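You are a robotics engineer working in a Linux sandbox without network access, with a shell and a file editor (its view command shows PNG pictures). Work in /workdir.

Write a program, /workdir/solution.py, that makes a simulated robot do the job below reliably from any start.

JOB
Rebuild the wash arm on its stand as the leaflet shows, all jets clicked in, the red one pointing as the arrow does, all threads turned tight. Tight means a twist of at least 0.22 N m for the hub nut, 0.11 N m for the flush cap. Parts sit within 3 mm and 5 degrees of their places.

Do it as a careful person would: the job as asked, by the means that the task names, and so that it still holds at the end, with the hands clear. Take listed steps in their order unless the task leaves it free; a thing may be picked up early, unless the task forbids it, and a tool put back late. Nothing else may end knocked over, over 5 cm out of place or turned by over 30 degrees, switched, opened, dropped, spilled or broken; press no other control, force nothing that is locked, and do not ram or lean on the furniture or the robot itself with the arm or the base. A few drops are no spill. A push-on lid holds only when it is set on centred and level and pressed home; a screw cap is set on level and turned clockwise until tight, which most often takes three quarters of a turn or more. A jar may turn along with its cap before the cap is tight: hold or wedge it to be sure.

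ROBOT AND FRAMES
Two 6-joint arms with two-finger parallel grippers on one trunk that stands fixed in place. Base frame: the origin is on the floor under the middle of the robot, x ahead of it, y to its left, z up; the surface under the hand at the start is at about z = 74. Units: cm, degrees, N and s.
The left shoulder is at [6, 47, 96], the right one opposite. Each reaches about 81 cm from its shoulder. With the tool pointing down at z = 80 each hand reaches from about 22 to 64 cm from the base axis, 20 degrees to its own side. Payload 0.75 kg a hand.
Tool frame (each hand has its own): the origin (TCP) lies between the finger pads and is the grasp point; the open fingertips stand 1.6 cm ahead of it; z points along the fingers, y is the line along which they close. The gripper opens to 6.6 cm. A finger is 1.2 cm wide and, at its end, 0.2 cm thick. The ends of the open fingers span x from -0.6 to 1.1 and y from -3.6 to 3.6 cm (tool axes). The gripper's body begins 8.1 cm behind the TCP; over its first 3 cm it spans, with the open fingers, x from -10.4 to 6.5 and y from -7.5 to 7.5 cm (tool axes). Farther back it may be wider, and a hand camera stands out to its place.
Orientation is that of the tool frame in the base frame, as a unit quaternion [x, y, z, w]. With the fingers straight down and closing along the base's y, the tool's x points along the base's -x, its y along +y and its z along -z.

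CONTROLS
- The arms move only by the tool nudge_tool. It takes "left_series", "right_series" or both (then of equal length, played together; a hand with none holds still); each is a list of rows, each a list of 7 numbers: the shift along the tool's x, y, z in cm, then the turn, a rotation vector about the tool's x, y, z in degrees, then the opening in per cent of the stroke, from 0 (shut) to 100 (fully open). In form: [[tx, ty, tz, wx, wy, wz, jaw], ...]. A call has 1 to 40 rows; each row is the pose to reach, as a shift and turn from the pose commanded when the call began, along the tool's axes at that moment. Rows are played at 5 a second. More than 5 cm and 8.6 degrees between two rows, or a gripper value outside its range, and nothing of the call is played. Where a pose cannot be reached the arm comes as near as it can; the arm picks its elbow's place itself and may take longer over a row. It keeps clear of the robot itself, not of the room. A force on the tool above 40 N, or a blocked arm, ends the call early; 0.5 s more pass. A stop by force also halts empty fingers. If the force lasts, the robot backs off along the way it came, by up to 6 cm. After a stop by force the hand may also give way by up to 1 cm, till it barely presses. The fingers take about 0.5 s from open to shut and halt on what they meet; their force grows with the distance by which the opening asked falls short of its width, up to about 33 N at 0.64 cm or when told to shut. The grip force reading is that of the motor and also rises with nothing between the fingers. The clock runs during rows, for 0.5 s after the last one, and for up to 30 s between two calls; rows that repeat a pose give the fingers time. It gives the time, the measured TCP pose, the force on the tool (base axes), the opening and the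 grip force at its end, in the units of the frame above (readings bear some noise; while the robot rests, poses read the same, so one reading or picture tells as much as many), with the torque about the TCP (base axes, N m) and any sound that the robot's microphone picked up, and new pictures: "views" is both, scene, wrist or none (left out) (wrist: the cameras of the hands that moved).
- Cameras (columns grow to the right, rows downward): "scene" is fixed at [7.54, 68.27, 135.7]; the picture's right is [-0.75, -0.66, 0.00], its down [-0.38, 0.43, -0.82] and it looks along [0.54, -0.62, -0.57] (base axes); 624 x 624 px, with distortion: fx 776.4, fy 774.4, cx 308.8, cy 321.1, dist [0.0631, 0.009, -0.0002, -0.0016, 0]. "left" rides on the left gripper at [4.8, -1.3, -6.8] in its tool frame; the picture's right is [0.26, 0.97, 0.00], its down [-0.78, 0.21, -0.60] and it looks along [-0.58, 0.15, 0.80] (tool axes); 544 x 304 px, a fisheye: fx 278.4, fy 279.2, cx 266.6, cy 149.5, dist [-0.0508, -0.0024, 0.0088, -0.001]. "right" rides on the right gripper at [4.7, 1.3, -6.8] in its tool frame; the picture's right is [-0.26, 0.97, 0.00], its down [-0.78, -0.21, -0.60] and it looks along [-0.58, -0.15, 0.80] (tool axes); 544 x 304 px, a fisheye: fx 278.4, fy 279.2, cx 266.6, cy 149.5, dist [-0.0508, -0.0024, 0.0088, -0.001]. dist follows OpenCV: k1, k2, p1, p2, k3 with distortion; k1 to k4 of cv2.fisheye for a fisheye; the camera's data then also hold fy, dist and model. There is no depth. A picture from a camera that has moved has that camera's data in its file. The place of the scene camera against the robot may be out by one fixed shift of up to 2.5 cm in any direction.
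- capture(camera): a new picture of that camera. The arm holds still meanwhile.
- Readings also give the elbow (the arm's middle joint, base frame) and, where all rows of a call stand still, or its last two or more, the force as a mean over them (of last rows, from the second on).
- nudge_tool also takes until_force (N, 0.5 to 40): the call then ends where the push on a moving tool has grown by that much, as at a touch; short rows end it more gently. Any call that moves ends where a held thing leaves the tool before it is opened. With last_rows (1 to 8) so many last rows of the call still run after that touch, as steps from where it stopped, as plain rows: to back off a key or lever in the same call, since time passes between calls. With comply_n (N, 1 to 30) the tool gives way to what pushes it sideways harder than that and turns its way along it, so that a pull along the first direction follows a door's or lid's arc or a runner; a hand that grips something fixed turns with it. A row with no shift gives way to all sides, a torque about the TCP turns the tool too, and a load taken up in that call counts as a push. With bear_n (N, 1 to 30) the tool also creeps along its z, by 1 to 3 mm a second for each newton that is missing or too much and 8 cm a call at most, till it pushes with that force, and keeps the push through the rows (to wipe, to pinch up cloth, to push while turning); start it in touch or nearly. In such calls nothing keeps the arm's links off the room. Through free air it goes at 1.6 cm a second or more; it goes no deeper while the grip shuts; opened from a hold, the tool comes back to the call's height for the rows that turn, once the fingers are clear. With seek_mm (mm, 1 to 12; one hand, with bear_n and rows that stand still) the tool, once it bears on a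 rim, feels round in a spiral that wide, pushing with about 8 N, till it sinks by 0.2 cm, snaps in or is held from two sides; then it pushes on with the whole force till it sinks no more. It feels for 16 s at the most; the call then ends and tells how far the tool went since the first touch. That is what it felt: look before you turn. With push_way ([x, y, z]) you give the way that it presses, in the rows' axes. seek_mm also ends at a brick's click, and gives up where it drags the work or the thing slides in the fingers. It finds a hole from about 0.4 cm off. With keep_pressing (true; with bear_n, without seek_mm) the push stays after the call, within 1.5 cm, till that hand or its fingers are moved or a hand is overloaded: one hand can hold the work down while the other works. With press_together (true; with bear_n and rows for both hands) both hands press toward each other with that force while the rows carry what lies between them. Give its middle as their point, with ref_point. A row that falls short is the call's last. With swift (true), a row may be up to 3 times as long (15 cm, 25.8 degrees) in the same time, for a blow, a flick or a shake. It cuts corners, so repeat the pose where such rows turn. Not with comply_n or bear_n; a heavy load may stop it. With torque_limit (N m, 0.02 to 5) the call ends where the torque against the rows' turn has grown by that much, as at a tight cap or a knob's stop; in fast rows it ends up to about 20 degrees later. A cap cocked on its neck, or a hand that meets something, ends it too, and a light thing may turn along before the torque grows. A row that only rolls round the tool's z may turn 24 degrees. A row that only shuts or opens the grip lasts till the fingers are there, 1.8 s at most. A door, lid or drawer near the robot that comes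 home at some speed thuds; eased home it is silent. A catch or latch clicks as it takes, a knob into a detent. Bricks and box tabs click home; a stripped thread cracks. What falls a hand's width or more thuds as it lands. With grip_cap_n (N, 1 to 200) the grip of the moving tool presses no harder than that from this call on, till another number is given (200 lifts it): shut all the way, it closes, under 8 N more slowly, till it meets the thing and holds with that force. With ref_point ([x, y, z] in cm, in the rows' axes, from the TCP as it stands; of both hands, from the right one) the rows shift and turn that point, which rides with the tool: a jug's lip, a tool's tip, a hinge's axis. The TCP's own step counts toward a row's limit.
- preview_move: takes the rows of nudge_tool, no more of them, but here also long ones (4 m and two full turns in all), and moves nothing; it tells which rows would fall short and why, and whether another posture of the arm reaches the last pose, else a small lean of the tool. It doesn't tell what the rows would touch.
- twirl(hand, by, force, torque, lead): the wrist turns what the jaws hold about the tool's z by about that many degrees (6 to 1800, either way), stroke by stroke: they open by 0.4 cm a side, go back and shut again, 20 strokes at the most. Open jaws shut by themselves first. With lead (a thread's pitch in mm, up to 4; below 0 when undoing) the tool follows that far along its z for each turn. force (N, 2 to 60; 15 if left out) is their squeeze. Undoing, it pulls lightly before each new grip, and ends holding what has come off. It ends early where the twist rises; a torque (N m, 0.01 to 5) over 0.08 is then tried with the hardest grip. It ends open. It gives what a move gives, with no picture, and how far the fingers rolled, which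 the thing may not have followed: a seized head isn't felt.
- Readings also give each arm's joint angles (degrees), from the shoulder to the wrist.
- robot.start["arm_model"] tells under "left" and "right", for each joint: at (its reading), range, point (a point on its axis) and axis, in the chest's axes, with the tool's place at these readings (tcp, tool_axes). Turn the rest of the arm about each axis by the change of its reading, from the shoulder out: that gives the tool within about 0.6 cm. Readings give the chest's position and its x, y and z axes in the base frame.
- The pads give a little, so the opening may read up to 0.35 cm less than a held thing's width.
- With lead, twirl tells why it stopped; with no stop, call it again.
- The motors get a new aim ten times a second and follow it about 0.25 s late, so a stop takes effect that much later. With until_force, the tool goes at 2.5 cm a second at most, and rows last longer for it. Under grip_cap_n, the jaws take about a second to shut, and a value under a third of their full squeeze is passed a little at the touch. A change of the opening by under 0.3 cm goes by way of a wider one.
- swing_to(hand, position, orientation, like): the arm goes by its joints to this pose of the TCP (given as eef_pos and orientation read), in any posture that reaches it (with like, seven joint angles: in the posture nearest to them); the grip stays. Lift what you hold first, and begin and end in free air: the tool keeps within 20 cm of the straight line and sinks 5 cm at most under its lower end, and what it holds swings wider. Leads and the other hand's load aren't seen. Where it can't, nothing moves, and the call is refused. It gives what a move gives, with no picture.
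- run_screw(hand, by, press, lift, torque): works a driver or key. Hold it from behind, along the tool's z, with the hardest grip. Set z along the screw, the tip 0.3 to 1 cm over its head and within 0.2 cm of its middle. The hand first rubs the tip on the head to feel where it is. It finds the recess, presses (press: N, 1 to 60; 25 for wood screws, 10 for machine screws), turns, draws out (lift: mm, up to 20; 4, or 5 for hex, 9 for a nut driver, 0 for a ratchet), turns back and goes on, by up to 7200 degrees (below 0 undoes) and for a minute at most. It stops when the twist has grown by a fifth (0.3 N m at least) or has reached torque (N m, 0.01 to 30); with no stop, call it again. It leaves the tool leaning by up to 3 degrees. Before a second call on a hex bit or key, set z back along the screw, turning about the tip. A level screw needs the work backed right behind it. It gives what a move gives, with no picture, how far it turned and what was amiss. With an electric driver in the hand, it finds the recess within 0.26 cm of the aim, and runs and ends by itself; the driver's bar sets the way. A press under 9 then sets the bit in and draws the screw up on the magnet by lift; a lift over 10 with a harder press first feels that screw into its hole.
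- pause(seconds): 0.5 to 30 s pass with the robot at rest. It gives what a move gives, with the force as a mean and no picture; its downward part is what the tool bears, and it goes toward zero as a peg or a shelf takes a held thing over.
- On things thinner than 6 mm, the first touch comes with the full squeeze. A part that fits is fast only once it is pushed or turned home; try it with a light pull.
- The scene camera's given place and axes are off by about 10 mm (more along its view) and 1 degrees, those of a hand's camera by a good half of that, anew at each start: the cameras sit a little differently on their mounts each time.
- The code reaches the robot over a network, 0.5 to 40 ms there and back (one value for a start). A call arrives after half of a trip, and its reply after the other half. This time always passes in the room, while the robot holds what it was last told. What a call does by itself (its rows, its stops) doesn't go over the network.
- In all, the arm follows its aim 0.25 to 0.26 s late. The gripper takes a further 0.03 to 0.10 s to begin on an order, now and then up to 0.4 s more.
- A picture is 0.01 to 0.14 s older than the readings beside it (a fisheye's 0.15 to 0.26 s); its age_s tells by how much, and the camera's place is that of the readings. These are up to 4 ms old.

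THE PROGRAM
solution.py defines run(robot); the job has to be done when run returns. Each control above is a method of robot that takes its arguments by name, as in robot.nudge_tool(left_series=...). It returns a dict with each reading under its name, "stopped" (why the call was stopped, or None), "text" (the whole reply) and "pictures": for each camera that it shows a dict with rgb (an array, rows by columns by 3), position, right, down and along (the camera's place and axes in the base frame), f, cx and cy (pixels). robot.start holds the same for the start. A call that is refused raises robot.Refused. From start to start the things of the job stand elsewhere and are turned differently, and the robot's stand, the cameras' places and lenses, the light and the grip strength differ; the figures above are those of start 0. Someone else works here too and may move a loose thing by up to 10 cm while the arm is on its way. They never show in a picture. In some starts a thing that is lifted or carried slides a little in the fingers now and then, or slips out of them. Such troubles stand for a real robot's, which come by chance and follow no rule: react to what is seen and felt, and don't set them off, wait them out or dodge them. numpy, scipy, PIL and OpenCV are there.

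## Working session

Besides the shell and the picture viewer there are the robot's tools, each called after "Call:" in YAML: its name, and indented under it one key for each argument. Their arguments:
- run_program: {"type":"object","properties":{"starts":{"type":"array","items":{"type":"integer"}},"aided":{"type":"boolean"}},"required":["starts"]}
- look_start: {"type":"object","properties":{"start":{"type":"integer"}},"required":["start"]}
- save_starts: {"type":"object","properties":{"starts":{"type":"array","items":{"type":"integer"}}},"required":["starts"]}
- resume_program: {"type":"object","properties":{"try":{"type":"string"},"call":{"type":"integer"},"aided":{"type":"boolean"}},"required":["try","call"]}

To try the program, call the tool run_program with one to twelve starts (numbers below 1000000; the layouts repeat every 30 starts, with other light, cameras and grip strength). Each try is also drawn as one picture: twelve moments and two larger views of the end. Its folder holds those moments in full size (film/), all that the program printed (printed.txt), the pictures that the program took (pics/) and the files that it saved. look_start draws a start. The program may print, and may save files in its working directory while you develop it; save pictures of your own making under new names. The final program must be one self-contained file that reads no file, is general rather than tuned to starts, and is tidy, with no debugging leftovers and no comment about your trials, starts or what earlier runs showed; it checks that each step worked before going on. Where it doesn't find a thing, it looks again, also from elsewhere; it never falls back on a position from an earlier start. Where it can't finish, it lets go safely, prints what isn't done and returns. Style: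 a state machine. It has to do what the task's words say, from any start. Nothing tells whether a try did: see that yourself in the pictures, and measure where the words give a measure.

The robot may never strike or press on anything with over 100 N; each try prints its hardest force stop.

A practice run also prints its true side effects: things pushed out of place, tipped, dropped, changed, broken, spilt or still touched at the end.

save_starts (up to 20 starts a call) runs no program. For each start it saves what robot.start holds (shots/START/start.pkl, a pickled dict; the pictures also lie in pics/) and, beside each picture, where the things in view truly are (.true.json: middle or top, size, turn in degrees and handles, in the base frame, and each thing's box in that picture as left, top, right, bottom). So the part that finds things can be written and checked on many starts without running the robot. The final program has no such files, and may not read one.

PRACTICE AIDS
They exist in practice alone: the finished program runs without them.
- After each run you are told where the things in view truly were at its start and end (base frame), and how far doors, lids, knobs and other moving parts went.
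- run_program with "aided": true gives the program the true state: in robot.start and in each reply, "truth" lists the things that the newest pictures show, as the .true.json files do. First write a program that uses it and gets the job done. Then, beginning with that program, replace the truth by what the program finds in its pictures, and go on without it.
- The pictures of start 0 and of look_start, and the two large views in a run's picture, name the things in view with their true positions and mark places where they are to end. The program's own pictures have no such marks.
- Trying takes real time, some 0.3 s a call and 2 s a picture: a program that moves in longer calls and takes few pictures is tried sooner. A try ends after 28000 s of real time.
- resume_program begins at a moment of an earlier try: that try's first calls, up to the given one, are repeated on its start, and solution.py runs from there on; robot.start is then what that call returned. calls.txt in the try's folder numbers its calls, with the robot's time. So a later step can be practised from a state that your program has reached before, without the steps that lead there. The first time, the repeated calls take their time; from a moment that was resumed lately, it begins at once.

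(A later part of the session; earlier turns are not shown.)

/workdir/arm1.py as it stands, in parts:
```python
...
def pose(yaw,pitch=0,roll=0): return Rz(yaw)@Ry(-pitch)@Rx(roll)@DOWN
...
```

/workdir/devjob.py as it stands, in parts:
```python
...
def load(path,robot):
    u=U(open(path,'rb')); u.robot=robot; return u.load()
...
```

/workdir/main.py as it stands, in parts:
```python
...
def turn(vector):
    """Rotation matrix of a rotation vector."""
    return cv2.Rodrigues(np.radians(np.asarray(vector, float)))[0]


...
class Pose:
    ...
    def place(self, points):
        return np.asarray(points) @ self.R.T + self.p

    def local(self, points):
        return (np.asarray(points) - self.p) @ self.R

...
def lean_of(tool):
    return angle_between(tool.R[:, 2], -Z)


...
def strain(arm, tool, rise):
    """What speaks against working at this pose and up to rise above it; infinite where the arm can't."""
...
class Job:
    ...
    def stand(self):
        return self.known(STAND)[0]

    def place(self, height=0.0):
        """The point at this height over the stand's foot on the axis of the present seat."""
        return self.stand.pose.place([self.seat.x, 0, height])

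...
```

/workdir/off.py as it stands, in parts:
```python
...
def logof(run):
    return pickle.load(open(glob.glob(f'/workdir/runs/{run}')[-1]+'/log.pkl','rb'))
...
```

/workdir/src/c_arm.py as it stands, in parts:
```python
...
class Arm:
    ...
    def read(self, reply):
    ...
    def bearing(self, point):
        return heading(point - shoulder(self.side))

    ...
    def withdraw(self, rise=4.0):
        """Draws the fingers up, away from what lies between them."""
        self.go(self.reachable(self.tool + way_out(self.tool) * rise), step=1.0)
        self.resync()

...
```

```bash
cd /workdir
cat > t34.py <<'EOF'
import sys,re,numpy as np, main as M, devjob as DJ
from off import logof
np.set_printoptions(precision=2,suppress=True,linewidth=220)
for run in sys.argv[1:]:
    L=logof(run); S=[(int(m[1]),m[2]) for m in re.finditer(r'^\[(\d+) t=\S+\] (\w+)',open(f'runs/{run}/out.txt').read(),re.M)]; first=min(int(l.split()[0]) for l in open(f'runs/{run}/snap/index'))
    for a,b in zip(S,S[1:]):
        if a[1]=='click' and b[1]=='check':
            J,_=DJ.load(f'runs/{run}/snap/{a[0]}.pkl',None); arm=J.arm; T=[]; n=b[0]-first
            for i in (a[0]-first,n-1,n,n+1): arm.read(L[i][2]); T.append(arm.tool)
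            t=T[1]; pop='pop' in L[n+1][2]['text']; F=[np.array(L[i][2][arm.side+'_wrist_force']) for i in (n-1,n)]
            jet=t.local(J.place(6.8))
            print(run[-3:],'%5.1f'%J.seat.x,'POP' if pop else '   ','lean %2.0f'%M.lean_of(t),'y|bar %.1f'%abs(t.R[:,1]@J.stand.pose.R[:,0]),'y|rad %.1f'%(t.R[:,1]@M.turn(M.Z*arm.bearing(t.p))[:,0]),'seat',jet,'rel',t.local(T[2].p),'up',t.local(T[3].p),'tips %.2f'%(T[2].place([.25,0,1.6])[2]-J.place(6.05)[2]),'F',F[0]@t.R,F[1]@t.R,L[n][2][arm.side+'_gripper_width'])
EOF
python3 t34.py 026_start61 026_start88 031_start97 031_start118; sed -n 1,58p src/b_camera.py | grep -n -A14 "FINGER ="
```

```text
t61 -10.5 POP lean  3 y|bar 0.0 y|rad -1.0 seat [0.32 0.02 0.99] rel [0.03 0.24 0.35] up [-0.33  0.27 -4.64] tips -0.22 F [-3.21  5.16 -8.54] [ 1.13 -6.33 -8.55] 2.41
t61  -7.5     lean  1 y|bar 0.7 y|rad -0.9 seat [0.32 0.07 1.13] rel [0.1  0.13 0.45] up [-0.    0.22 -4.41] tips -0.17 F [-2.73 -4.56 -9.94] [-1.69 -1.66 -4.8 ] 2.39
t61  -4.5 POP lean  1 y|bar 0.4 y|rad 0.9 seat [ 0.3  -0.01  1.27] rel [ 0.13 -0.22  0.48] up [ 0.13 -0.4  -4.48] tips -0.06 F [ -3.17   7.57 -12.69] [-2.38  2.37 -2.51] 2.39
t61   4.5     lean  1 y|bar 0.2 y|rad 1.0 seat [ 0.29 -0.03  1.39] rel [-0.01 -0.18  0.46] up [ 0.07 -0.24 -4.42] tips 0.08 F [ -0.2    3.97 -10.44] [-0.01  3.4  -2.43] 2.36
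t61   7.5     lean  6 y|bar 0.6 y|rad -0.7 seat [0.32 0.03 1.18] rel [0.18 0.3  0.35] up [-0.49  0.22 -4.67] tips -0.03 F [ 3.65  4.43 -7.33] [-4.5  -4.3  -8.78] 2.45
t61  10.5     lean  7 y|bar 1.0 y|rad 0.2 seat [0.2  0.13 1.1 ] rel [ 0.19 -0.    0.27] up [-0.19  0.01 -4.75] tips -0.05 F [ 1.02 -0.25 -7.06] [-10.81   1.36  -5.7 ] 2.42
t88 -10.5     lean  1 y|bar 0.6 y|rad -0.3 seat [0.22 0.02 1.21] rel [ 0.17 -0.02  0.34] up [ 0.35  0.05 -4.65] tips 0.02 F [  0.23   1.14 -10.19] [-2.17 -1.17 -5.64] 2.38
t88  -7.5     lean  1 y|bar 0.2 y|rad 0.5 seat [ 0.26 -0.01  1.11] rel [-0.16 -0.06  0.32] up [ 0.06 -0.05 -4.77] tips -0.06 F [ 8.19  5.6  -9.88] [ 1.1   1.03 -7.68] 2.39
t88  -4.5     lean  1 y|bar 0.0 y|rad -0.7 seat [ 0.17 -0.09  1.14] rel [0.09 0.03 0.25] up [-0.07 -0.01 -4.66] tips 0.04 F [-3.59 -3.04 -8.15] [-1.03 -0.42 -5.58] 2.39
t88   4.5 POP lean  0 y|bar 0.5 y|rad -1.0 seat [ 0.44 -0.03  1.22] rel [0.07 0.25 0.44] up [ 0.03  0.24 -4.47] tips -0.08 F [-0.21  0.2  -7.7 ] [-0.5  -1.35 -4.2 ] 2.36
t88   7.5 POP lean  0 y|bar 0.7 y|rad 1.0 seat [ 0.14 -0.    1.27] rel [-0.01 -0.16  0.44] up [-0.02 -0.19 -4.32] tips -0.02 F [ -0.86  -0.1  -11.4 ] [-0.3   1.2  -5.99] 2.37
t97 -10.5     lean  2 y|bar 0.0 y|rad -0.2 seat [ 0.49 -0.    1.2 ] rel [0.1  0.03 0.27] up [ 0.11  0.06 -5.09] tips 0.08 F [ 3.28  2.11 -7.31] [ 1.38  0.39 -2.66] 2.36
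t97  -7.5     lean  1 y|bar 0.5 y|rad 0.3 seat [0.4  0.03 0.81] rel [0.16 0.05 0.28] up [ 0.18  0.02 -4.87] tips -0.31 F [ -1.28   0.27 -10.13] [-2.15  0.03 -6.74] 2.34
t97  -4.5     lean  6 y|bar 0.6 y|rad -0.5 seat [0.58 0.02 0.75] rel [-0.02  0.02  0.09] up [-0.6   0.06 -5.1 ] tips -0.15 F [  1.16  -1.43 -10.97] [-2.11 -0.1  -7.53] 2.34
t97   4.5     lean  5 y|bar 0.2 y|rad 0.3 seat [0.39 0.05 1.02] rel [-0.2   0.08  0.31] up [ 0.29  0.01 -4.72] tips -0.16 F [ 5.76  2.72 -9.53] [ 3.84  1.36 -7.49] 2.36
t97   7.5     lean  2 y|bar 0.6 y|rad -1.0 seat [0.39 0.   1.14] rel [-0.07  0.12  0.41] up [-0.14  0.02 -4.52] tips -0.12 F [ 1.18 10.35 -8.41] [-0.71 -0.35 -5.29] 2.4
t97  10.5     lean  2 y|bar 1.0 y|rad -0.5 seat [0.35 0.02 1.16] rel [0.19 0.16 0.38] up [ 0.17  0.22 -4.62] tips -0.07 F [-4.45 -1.77 -9.07] [-4.64 -2.19 -6.28] 2.39
118 -10.5 POP lean  4 y|bar 0.5 y|rad 1.0 seat [ 0.35 -0.04  1.21] rel [ 0.05 -0.12  0.49] up [-0.37 -0.11 -4.27] tips -0.12 F [ 0.78 -6.31 -8.25] [-1.1   9.82 -7.94] 2.33
118  -7.5 POP lean  1 y|bar 0.3 y|rad -1.0 seat [0.41 0.03 0.96] rel [0.04 0.3  0.24] up [-0.1   0.4  -4.61] tips -0.12 F [-1.05 -6.69 -6.93] [ 0.65  2.19 -5.8 ] 2.38
118  -4.5 POP lean  4 y|bar 0.6 y|rad 1.0 seat [ 0.29 -0.05  1.13] rel [ 0.08 -0.25  0.38] up [-0.17 -0.18 -4.48] tips -0.09 F [ 1.   -7.34 -5.38] [ 0.94 -7.21 -3.58] 2.37
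118   4.5     lean  2 y|bar 0.3 y|rad 1.0 seat [0.49 0.   1.11] rel [-0.08 -0.13  0.4 ] up [-0.26 -0.2  -4.18] tips -0.13 F [ 0.5   0.47 -6.73] [-2.59 -5.69 -3.46] 2.35
118   7.5     lean  4 y|bar 0.2 y|rad 0.7 seat [ 0.25 -0.12  1.1 ] rel [ 0.03 -0.    0.28] up [-0.93 -0.77 -4.76] tips -0.03 F [-15.11 -12.85  -3.96] [-14.4  -13.47  -2.49] 2.33
118  10.5     lean 10 y|bar 1.0 y|rad 0.6 seat [0.2  0.01 1.07] rel [ 0.12 -0.04  0.25] up [-0.73 -0.02 -4.49] tips -0.05 F [ 10.38 -11.57 -11.06] [ 11.03 -10.26  -7.92] 2.37
7:FINGER = np.array([(0.0, -0.10, 0.87, 0.00, 0.17), (4.2, -1.55, 1.75, 0.42, 1.98),
8-                   (5.1, -1.90, 2.10, 0.45, 3.55), (6.5, -2.00, 2.10, 0.50, 3.80),
9-                   (9.7, -2.00, 2.00, 0.00, 3.00)])
10-
11-
12-def finger_corners(width, sign, behind):
13-    """The four corners of a finger's sections, in the tool's frame."""
14-    x0, x1, y0, y1 = (np.interp(behind, FINGER[:, 0], FINGER[:, k]) for k in range(1, 5))
15-    z = FINGERTIP - np.asarray(behind, float)
16-    return np.stack([np.stack([x, sign * (width / 2 + y), z], -1) for x in (x0, x1) for y in (y0, y1)], -2)
17-
18-
19-class Lens:
20-    """A fisheye lens."""
21-
```

```bash
cd /workdir; wc -l src/*.py
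```

```text
   173 src/a_base.py
   142 src/b_camera.py
   199 src/c_arm.py
   195 src/d_shapes.py
   317 src/e_fit.py
   273 src/f_find.py
   328 src/g_plan.py
   605 src/h_job.py
  2232 total
```

```bash
cd /workdir; cat src/h_job.py | head -420
```

```text
# ---------------------------------------------------------------- the job

# Poses of the left hand's survey, mirrored for the right: x, y, z, yaw, pitch, roll and the opening.
# The last two, with the fingers half shut, serve the calibration.
SURVEY = [(43, 10, 97, -145, -10, -5, STROKE), (50, 22, 92, -90, -15, 0, STROKE), (56, 29, 94, -65, -10, -5, STROKE),
          (54, 23, 93, -60, -5, 0, STROKE), (30, 3, 94, -15, -15, 0, STROKE), (30, 32, 94, -15, -10, -5, STROKE),
          (56, 37, 94, 25, 0, 0, STROKE), (57, 39, 95, 55, -10, 0, STROKE), (53, 35, 94, 70, -15, 0, STROKE),
          (46, 32, 94, 135, -15, -5, STROKE), (44, 24, 88, 10, 12, 15, 2.5), (42, 18, 86, -50, 10, -15, 2.5)]
HOVER, PECK = 0.35, 0.6
MOST_SETBACKS = 6

# How far a held part may be from where it is thought to be: along the pads, across them and upward, and its turns.
# A small part's size tells its distance poorly, so that follows from its height when gripped, and is then kept.
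GRIPPED, CARRIED, SLIPPED = (0.2, 0.03, 0.002), (0.002, 0.03, 0.2), (0.25, 0.04, 0.25, 2.0, 10.0, 8.0)

# Where a part that doesn't enter is tried next: away from the arm's shoulder, and to the side.
ASIDES = [(0, 0), (0, 0), (-0.15, 0), (-0.1, 0.15), (-0.1, -0.15), (0.15, 0), (-0.27, 0)]


class Job:
    """The state machine: each state is a method that gives the next state."""

    def __init__(self, robot):
        self.robot, self.arms = robot, [Arm(robot, side) for side in SIGN]
        self.things, self.doubted, self.fitted = [], set(), {}
        self.setbacks, self.moves, self.surveys = Counter(), Counter(), 0
        self.arm, self.seat, self.ground = self.arms[0], SEATS[0], None
        self.part = self.grasp = self.held = self.origin = self.purpose = None
        self.shift = self.spots = self.spin = None

    def run(self):
        state = self.survey
        while state:
            state = self.step(state)
        undone = [seat.kind.name for seat in SEATS if seat not in self.fitted]
        print("Not done: " + ", ".join(undone) if undone else "The wash arm is rebuilt.")

    def step(self, state):
        try:
            return state()
        except (Trouble, self.robot.Refused, np.linalg.LinAlgError) as trouble:
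            print(f"{self.seat.kind.name}, {state.__name__}: {trouble}")
            self.setbacks.update([self.seat, self.part])
            if self.setbacks[self.seat] <= MOST_SETBACKS + 3:
                return self.recover
            return None if state == self.give_up else self.give_up

    # ---- what is known

    def known(self, kind):
        return [thing for thing in self.things if thing.kind is kind]

    def loose(self, *kinds):
        return [thing for thing in self.things if thing.kind in kinds and thing not in self.fitted.values()]

    def others(self, *things):
        return [thing for thing in self.things if thing not in things]

    @property
    def stand(self):
        return self.known(STAND)[0]

    def place(self, height=0.0):
        """The point at this height over the stand's foot on the axis of the present seat."""
        return self.stand.pose.place([self.seat.x, 0, height])

    def move_stand(self, pose):
        """Takes the stand, with all that is fitted on it, to be at this pose."""
        self.stand.pose = pose
        for seat, part in self.fitted.items():
            part.pose = pose @ flat(seat.x, 0, 0, seat.height)

    def at_seat(self):
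        """Whether the part was last known to be on its seat's axis."""
        return norm((self.part.pose.p - self.place())[:2]) < 0.5 and self.part.pose.p[2] > TABLE + 3

    # ---- looking

    def use(self, arm):
        """Makes room for an arm."""
        self.arm = arm
        for other in self.arms:
            if other is not arm:
                other.park()

    def tour(self, poses):
        views = []
        for arm in self.arms:
            self.use(arm)
            arm.travel(arm.reachable(arm.tool + Z * max(0.0, 93 - arm.tool.p[2])))
            s = SIGN[arm.side]
            for x, y, z, yaw, pitch, roll, opening in poses:
                arm.go(Pose((x, y * s, z), downward(yaw * s, pitch, roll * s)), opening=opening, step=4.0)
                arm.resync()
                views.append(arm.look())
        return views

    def inspect(self, point, distance, sides=(-45, 45)):
        """Pictures of a place from several sides, by the nearer hand."""
        self.use(min(self.arms, key=lambda arm: arm.distance(point) - 8 * (arm is self.arm)))
        arm, views = self.arm, []
        for side in sides:
            tool = viewpoint(arm, point, arm.bearing(point) + side, distance, cloud_of(self.things))
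            if tool:
                arm.travel(tool, STROKE)
                views.append(arm.look())
        return views

    def see_stand(self, views, slack):
        """Refits the stand, which may be off by slack, by the thing that carries the present seat."""
        self.move_stand(flat(*self.stand.pose.p[:2], self.stand.pose.yaw))
        carrier = self.known(self.seat.carrier)[0]
        borne = [part for seat, part in self.fitted.items()
                 if carrier.kind is WASH_ARM and seat.kind in (NUT, CAP, JET) and seat is not self.seat]
        whole = carrier.bearing(borne)
        whole.expect((slack, slack, 0.1, 0.3, 0.3, 4 * slack), pivot=whole.pose.local(self.place(DECK)))
        if refit(whole, views, self.others(carrier, *borne)) < 0.35:
            self.doubted.add(self.stand)
            raise Trouble("the stand isn't where it was")
        self.move_stand(whole.pose @ carrier.pose.inverse() @ self.stand.pose)

    def see_part(self, view):
        """Refits the loose part."""
        part, before = self.part, self.part.pose
        level, tilt = (0.005, 0.5) if before.tilt < 1 and part.kind in PARTS else (0.06, 3.0)
        part.expect((0.2, 0.2, level, tilt, tilt, 1.0 if part.kind is WASH_ARM else 5.0))
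        refit(part, [view], self.things)
        if merit(part, [view], self.things) < (0.4 if part.kind.colour else 0.3):
            part.pose = before
            raise Trouble(f"the {part.kind.name} isn't where it was")

    def see_on_seat(self, part, seat, views, heights):
        """Fits a part from these heights over its seat. Gives its pose in the seat's frame, if it shows there."""
        frame, tries = self.stand.pose @ flat(seat.x, 0, 0, seat.height), []
        for height in heights:
            guess = Thing(part.kind, frame + Z * height, (0.1, 0.1, 0.4, 1.5, 1.5, 1.0 if part.kind is WASH_ARM else 6.0))
            refit(guess, views, self.others(part))
            tries.append(guess)
        best = best_of(tries, lambda guess: merit(guess, views, self.others(part)))[0]
        return frame.inverse() @ best.pose if best.score > 0.35 else None

    def see_held(self, view, shifts=CARRIED):
        """Refits the part between the fingers; gives whether it shows there."""
        part, across, up = self.part, view.tool.R[:, 1], way_out(view.tool)
        if part.kind is WASH_ARM:
            shifts = (0.2, 0.03, 0.12)
        fits = []
        for spread, doubt in (((*shifts, 1.0, 4.0, 3.0 if part.kind in (DRIVE_JET, WASH_ARM) else 1.0), 0), (SLIPPED, 0.1)):
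            part.pose = view.tool @ self.held
            part.expect(spread, np.c_[np.cross(across, up), across, up], self.held.local([PAD_MIDDLE, 0, FINGERTIP - 0.5]))
            fits.append((refit(part, [view], self.things) - doubt, part.pose))
        score, pose = max(fits, key=lambda result: result[0])
        if score > 0.25:
            self.held = view.tool.inverse() @ pose
        part.pose = view.tool @ self.held
        return score > 0.25

    # ---- handling

    def grip(self):
        """Shuts the fingers on the part and checks that they have it."""
        self.arm.grip(0.0)
        if abs(self.arm.width + 0.1 - 2 * GRIPS[self.part.kind].radius) > 0.4:
            raise Trouble(f"the fingers have shut to {self.arm.width} cm on the {self.part.kind.name}")

    def release(self, play=0.5):
        self.arm.grip(2 * (GRIPS[self.part.kind].radius + play))
        self.held = None

    def reach_for(self, see):
        """Brings the open fingers round the thing to be gripped, looking on the way."""
        arm, part, grasp = self.arm, self.part, self.grasp

        def over(rise):
            tool = part.pose @ grasp.held.inverse()
            return tool + way_out(tool) * rise
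        tips = grasp.tool.place([PAD_MIDDLE, 0, FINGERTIP])[2]
        rise = min(2.5, part.cloud[:, 2].max() - tips + 0.4)
        arm.travel(arm.reachable(over(rise + 4.5)), grasp.opening)
        see(arm.look())
        arm.go(arm.reachable(over(rise + 1.5)))
        for attempt in range(4):
            arm.land(over(rise), 0.12, 3)
            if attempt < 2:
                see(arm.look())
            if attempt or norm((over(rise).p - arm.tool.p)[:2]) < 0.2:
                arm.sink(over(0))
                if (abs(arm.tool.local(over(0).p)) < (0.25, 0.35, 0.22)).all() or attempt == 3:
                    break
                arm.go(arm.reachable(over(rise + 0.5)), step=1.0)

    def lift(self, rise):
        """Lifts the held part. Far out the shoulder can't raise the wash arm, so that is drawn nearer first."""
        arm, start = self.arm, self.arm.tool
        inward, drawn = -turn(Z * arm.bearing(start.p))[:, 0], 0.0
        if self.part.kind is WASH_ARM:
            for drawn in np.arange(0, 6.1, 1.5):
                arm.go(arm.reachable(start + Z * 1.2 + inward * drawn), step=0.8, relax=False)
                if arm.tool.p[2] > start.p[2] + 0.6:
                    break
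            drawn += min(2.5, 5 * overload(arm, arm.tool) + drawn)
        arm.go(arm.reachable(start + Z * rise + inward * drawn), step=0.7)
        arm.resync()

    def check_held(self, view):
        if not self.see_held(view):
            raise Trouble(f"the {self.part.kind.name} doesn't show between the fingers")

    def carry(self, goal):
        """Takes the held part up, across and down to a tool pose; the wash arm is kept level."""
        arm = self.arm
        if self.part.kind is not WASH_ARM:
            return arm.travel(arm.reachable(goal))
        path = swept(arm, *[tool + Z * (TRAVEL_HEIGHT + 1 - tool.p[2]) for tool in (arm.tool, goal)])
        if path is None:
            raise Trouble("the wash arm can't be kept level on its way")
        arm.go(*path, arm.reachable(goal), step=2.0)
        arm.resync()

    def tool_at(self, height, aside=0 * Z):
        """The tool's pose that has the held part at this height over the present seat."""
        return self.stand.pose @ flat(self.seat.x, 0, self.spin, height) @ self.held.inverse() + aside

    def height(self):
        return self.stand.pose.local(self.arm.tool.place(self.held.p))[2]

    # ---- states: finding things and deciding

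    def survey(self):
        """Calibrates the arms and finds the things; anew if something big was moved meanwhile."""
        for arm in self.arms:
            arm.forget()
        views = self.tour(SURVEY)
        self.things, self.surveys = take_stock(views), self.surveys + 1
        self.doubted = {thing for thing in self.loose(*PARTS) if thing.pose.tilt > 1}
        sound = (len(self.things) >= sum(INVENTORY.values()) - 2
                 and all(stood_still(thing, views, self.things) for thing in self.loose(STAND, ARM_BOARD)))
        return self.choose if sound or self.surveys > 2 else self.survey

    def search(self):
        """Looks over the whole counter anew for all that isn't fitted."""
        views = self.tour(SURVEY[:-2])
        if not self.fitted:
            self.things = []
        elif self.stand in self.doubted:
            self.refind_stand(views, COUNTER)
        self.things, self.doubted = self.others(*self.loose(WASH_ARM, *PARTS)), set()
        for kind, count in INVENTORY.items():
            if len(self.known(kind)) < count:
                self.things += find(kind, views, COUNTER, self.things, count - len(self.known(kind)))
        if not (self.known(STAND) and self.loose(self.seat.kind)):
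            raise Trouble(f"the stand or the {self.seat.kind.name} is nowhere to be seen")
        return self.choose

    def refind_stand(self, views, area):
        found = find(STAND, views, area, self.others(self.stand, *self.fitted.values()))
        if found:
            pose = found[0].pose
            self.move_stand(pose @ flat(0, 0, 180 * (abs(wrap(pose.yaw - self.stand.pose.yaw)) > 90), 0))
            self.doubted.discard(self.stand)
        return found

    def look_again(self):
        """Looks for a thing in doubt from nearby, then from farther off."""
        thing = self.stand if self.stand in self.doubted else self.part
        for distance, reach, sides in ((17, 4, (-45, 45)), (26, 15, (-70, 0, 70)))[thing is self.stand:]:
            views, area = self.inspect(thing.middle, distance, sides), around(thing.middle, reach)
            if thing is self.stand:
                if self.refind_stand(views, area):
                    return self.choose
            elif views:
                if self.near_seat(views):
                    self.doubted.discard(thing)
                    return self.choose
                for found in find(thing.kind, views, area, self.others(thing)):
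                    moved, thing.pose = norm(found.middle - thing.middle), found.pose
                    if distance < 20 or moved < 1:
                        self.doubted.discard(thing)
                    return self.choose
        return self.search

    def near_seat(self, views):
        """Whether a part that was lost near its seat shows on it, at whatever height."""
        part, seat = self.part, self.seat
        if part.kind is not seat.kind or norm((part.pose.p - self.place())[:2]) > 3:
            return False
        off = self.see_on_seat(part, seat, views, np.arange(0, seat.entry - seat.height, 1.0))
        if off:
            part.pose = self.stand.pose @ flat(seat.x, 0, 0, seat.height) @ off
        return off is not None

    def choose(self):
        """Takes up the next step of the leaflet."""
        seats = [seat for seat in SEATS if seat not in self.fitted]
        if not seats:
            return self.review if self.setbacks[self.seat] <= MOST_SETBACKS else self.finish
        self.seat = seats[0]
        if self.setbacks[self.seat] > MOST_SETBACKS:
            return self.finish
        if not (self.known(STAND) and self.loose(self.seat.kind)):
            return self.search
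        if self.stand in self.doubted:
            return self.look_again
        self.shift, self.ground = plan_drag(self.arms, self.stand, seats, self.loose(WASH_ARM, *BOARDS, *PARTS))
        reach = UPRIGHT_REACH + 1.5 + 12 * math.sin(math.radians(GRIPS[self.seat.kind].lean))
        if (min(arm.distance(self.place()) for arm in self.arms) < reach
                and (self.fitted or self.moves[STAND] > 1 or norm(self.shift) < 3)):
            self.shift, self.ground = 0 * Z, footprint(self.stand.pose, 16, 1.6)
        blocking = in_the_way(self.loose(*PARTS), self.ground) if self.shift.any() or self.seat.kind is WASH_ARM else []
        if blocking:
            self.part = max(blocking, key=lambda thing: thing.axis[2])
            return self.look_again if self.unsure() else self.plan_clearing
        if self.shift.any():
            return self.drag
        self.part = min(self.loose(self.seat.kind), key=self.effort)
        return self.look_again if self.unsure() else self.plan_fitting

    def effort(self, part):
        """Parts that stand upright within reach of the seat's arm are taken first."""
        arm = min(self.arms, key=lambda arm: arm.distance(self.place()))
        return 0.3 * part.pose.tilt + max(arm.distance(part.middle), 50) + 20 * self.setbacks[part] - 60 * (part is self.part)

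    def unsure(self):
        return self.part in self.doubted

    def plan_fitting(self):
        """Plans to take the part straight to its seat. After setbacks it is first moved, so as to be gripped otherwise."""
        self.grasp = plan_fit(self.arms, self.part, self.seat, self.stand.pose, self.others(self.part))
        stuck = self.setbacks[self.part] > 2 * (self.moves[self.part] + 1) and self.part.kind in PARTS and not self.at_seat()
        if self.grasp is None or stuck:
            return self.plan_clearing
        self.purpose, self.spots = self.insert, []
        return self.pick

    def plan_clearing(self):
        """Plans to set the part down at a free spot from which it can be fitted, upright if that can be."""
        part, others = self.part, self.others(self.part)
        self.moves[part] += 1
        if self.moves[part] > 6 or part.kind is WASH_ARM:
            raise Trouble(f"there is no way to fit the {part.kind.name} from where it is")
        seat = next(seat for seat in SEATS if seat.kind is part.kind and seat not in self.fitted)
        place = self.stand.pose.place([seat.x, 0, 0]) + self.shift
        fitter = min(self.arms, key=lambda arm: arm.distance(place))
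        taken_points = np.r_[cloud_of(others), self.ground]
        for arms, upright in (([fitter], True), (self.arms, True), (self.arms, False)):
            self.spots = free_spots(arms, taken_points, (place + part.middle) / 2)
            if not upright:
                self.spots = beds(arms, part.kind, self.spots[:30], others)
            self.grasp = plan_rest(self.arms, part, self.spots, others)
            if self.grasp:
                self.purpose = self.put_down
                return self.pick
        raise Trouble(f"the {part.kind.name} can't be gripped where it is")

    # ---- states: moving things

    def drag(self):
        """Draws the stand over the counter, by its collar or by the wash arm's hub."""
        self.moves[STAND] += 1
        self.part = self.fitted.get(SEATS[1], self.stand)
        self.grasp, shift = plan_haul(self.arms, self.stand, self.part, self.shift, self.others(self.part))
        if self.grasp is None or self.moves[STAND] > 8:
            raise Trouble("the stand can't be brought within reach")
        arm = self.grasp.arm
        self.use(arm)
        self.reach_for(lambda view: self.see_stand([view], 0.3))
        self.grip()
        start, held, force = arm.tool, arm.tool.inverse() @ self.stand.pose, 8.0
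        way, length = shift / norm(shift), norm(shift)
        for _ in range(int(length) + 10):
            gone = (arm.tool.p - start.p) @ way
            if gone > length - 0.7:
                break
            aim = start + way * min(length, gone + 2.0)
            pull = (aim.p - arm.tool.p) * [1, 1, 0]
            stopped = arm.play([arm.pushing(arm.joints(aim), pull / norm(pull) * force + 4 * Z)] * 3)
            force = min(15.0, max(2.0, force - 3 if stopped else force + 0.8 * ((aim.p - arm.tool.p) @ way - 0.5)))
            if arm.width < 3:
                break
            self.move_stand(flat(*arm.tool.place(held.p)[:2], self.stand.pose.yaw))
        arm.relax()
        self.release(0.85)
        arm.withdraw(8.0)
        self.doubted.add(self.stand)
        return self.choose

    def pick(self):
        arm, part = self.grasp.arm, self.part
        self.use(arm)
        arm.snapped = False
        self.reach_for(self.see_part)
        self.grip()
        self.origin, held = part.pose, arm.tool.inverse() @ part.pose
        point = held.place(Z * GRIPS[part.kind].heights[0])
        self.held = held.turned(swing(held.R[:, 2], held.R[:, 2] * [1, 0, 1] / norm(held.R[::2, 2])), point) + -point * Y
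        if part.kind in THREADS and self.at_seat():
            self.spin = (self.stand.pose.inverse() @ part.pose).yaw
            return self.screw
        self.see_held(arm.look(), GRIPPED)
        self.lift(3.5)
        self.check_held(arm.look())
        return self.purpose

    def resting_place(self):
        """Where to leave the held part: at a planned spot, at any free one, or where it was taken from."""
        arm, part = self.arm, self.part
        if part.kind is not WASH_ARM:
            ground = footprint(self.stand.pose, 24, 13) if self.stand in self.doubted else self.ground
            anywhere = free_spots([arm], np.r_[cloud_of(self.others(part)), ground], arm.tool.p, 20)
            for spots in (self.spots, anywhere, [(*spot, yaw) for spot in anywhere[:5] for yaw in range(0, 360, 60)]):
                pose = stowing(arm, part.kind, self.held, spots, self.others(part))[1]
                if pose:
                    return pose
        return self.origin

    def put_down(self):
        arm, part, pose = self.arm, self.part, self.resting_place()
        self.carry(pose @ self.held.inverse() + Z * 3)
```

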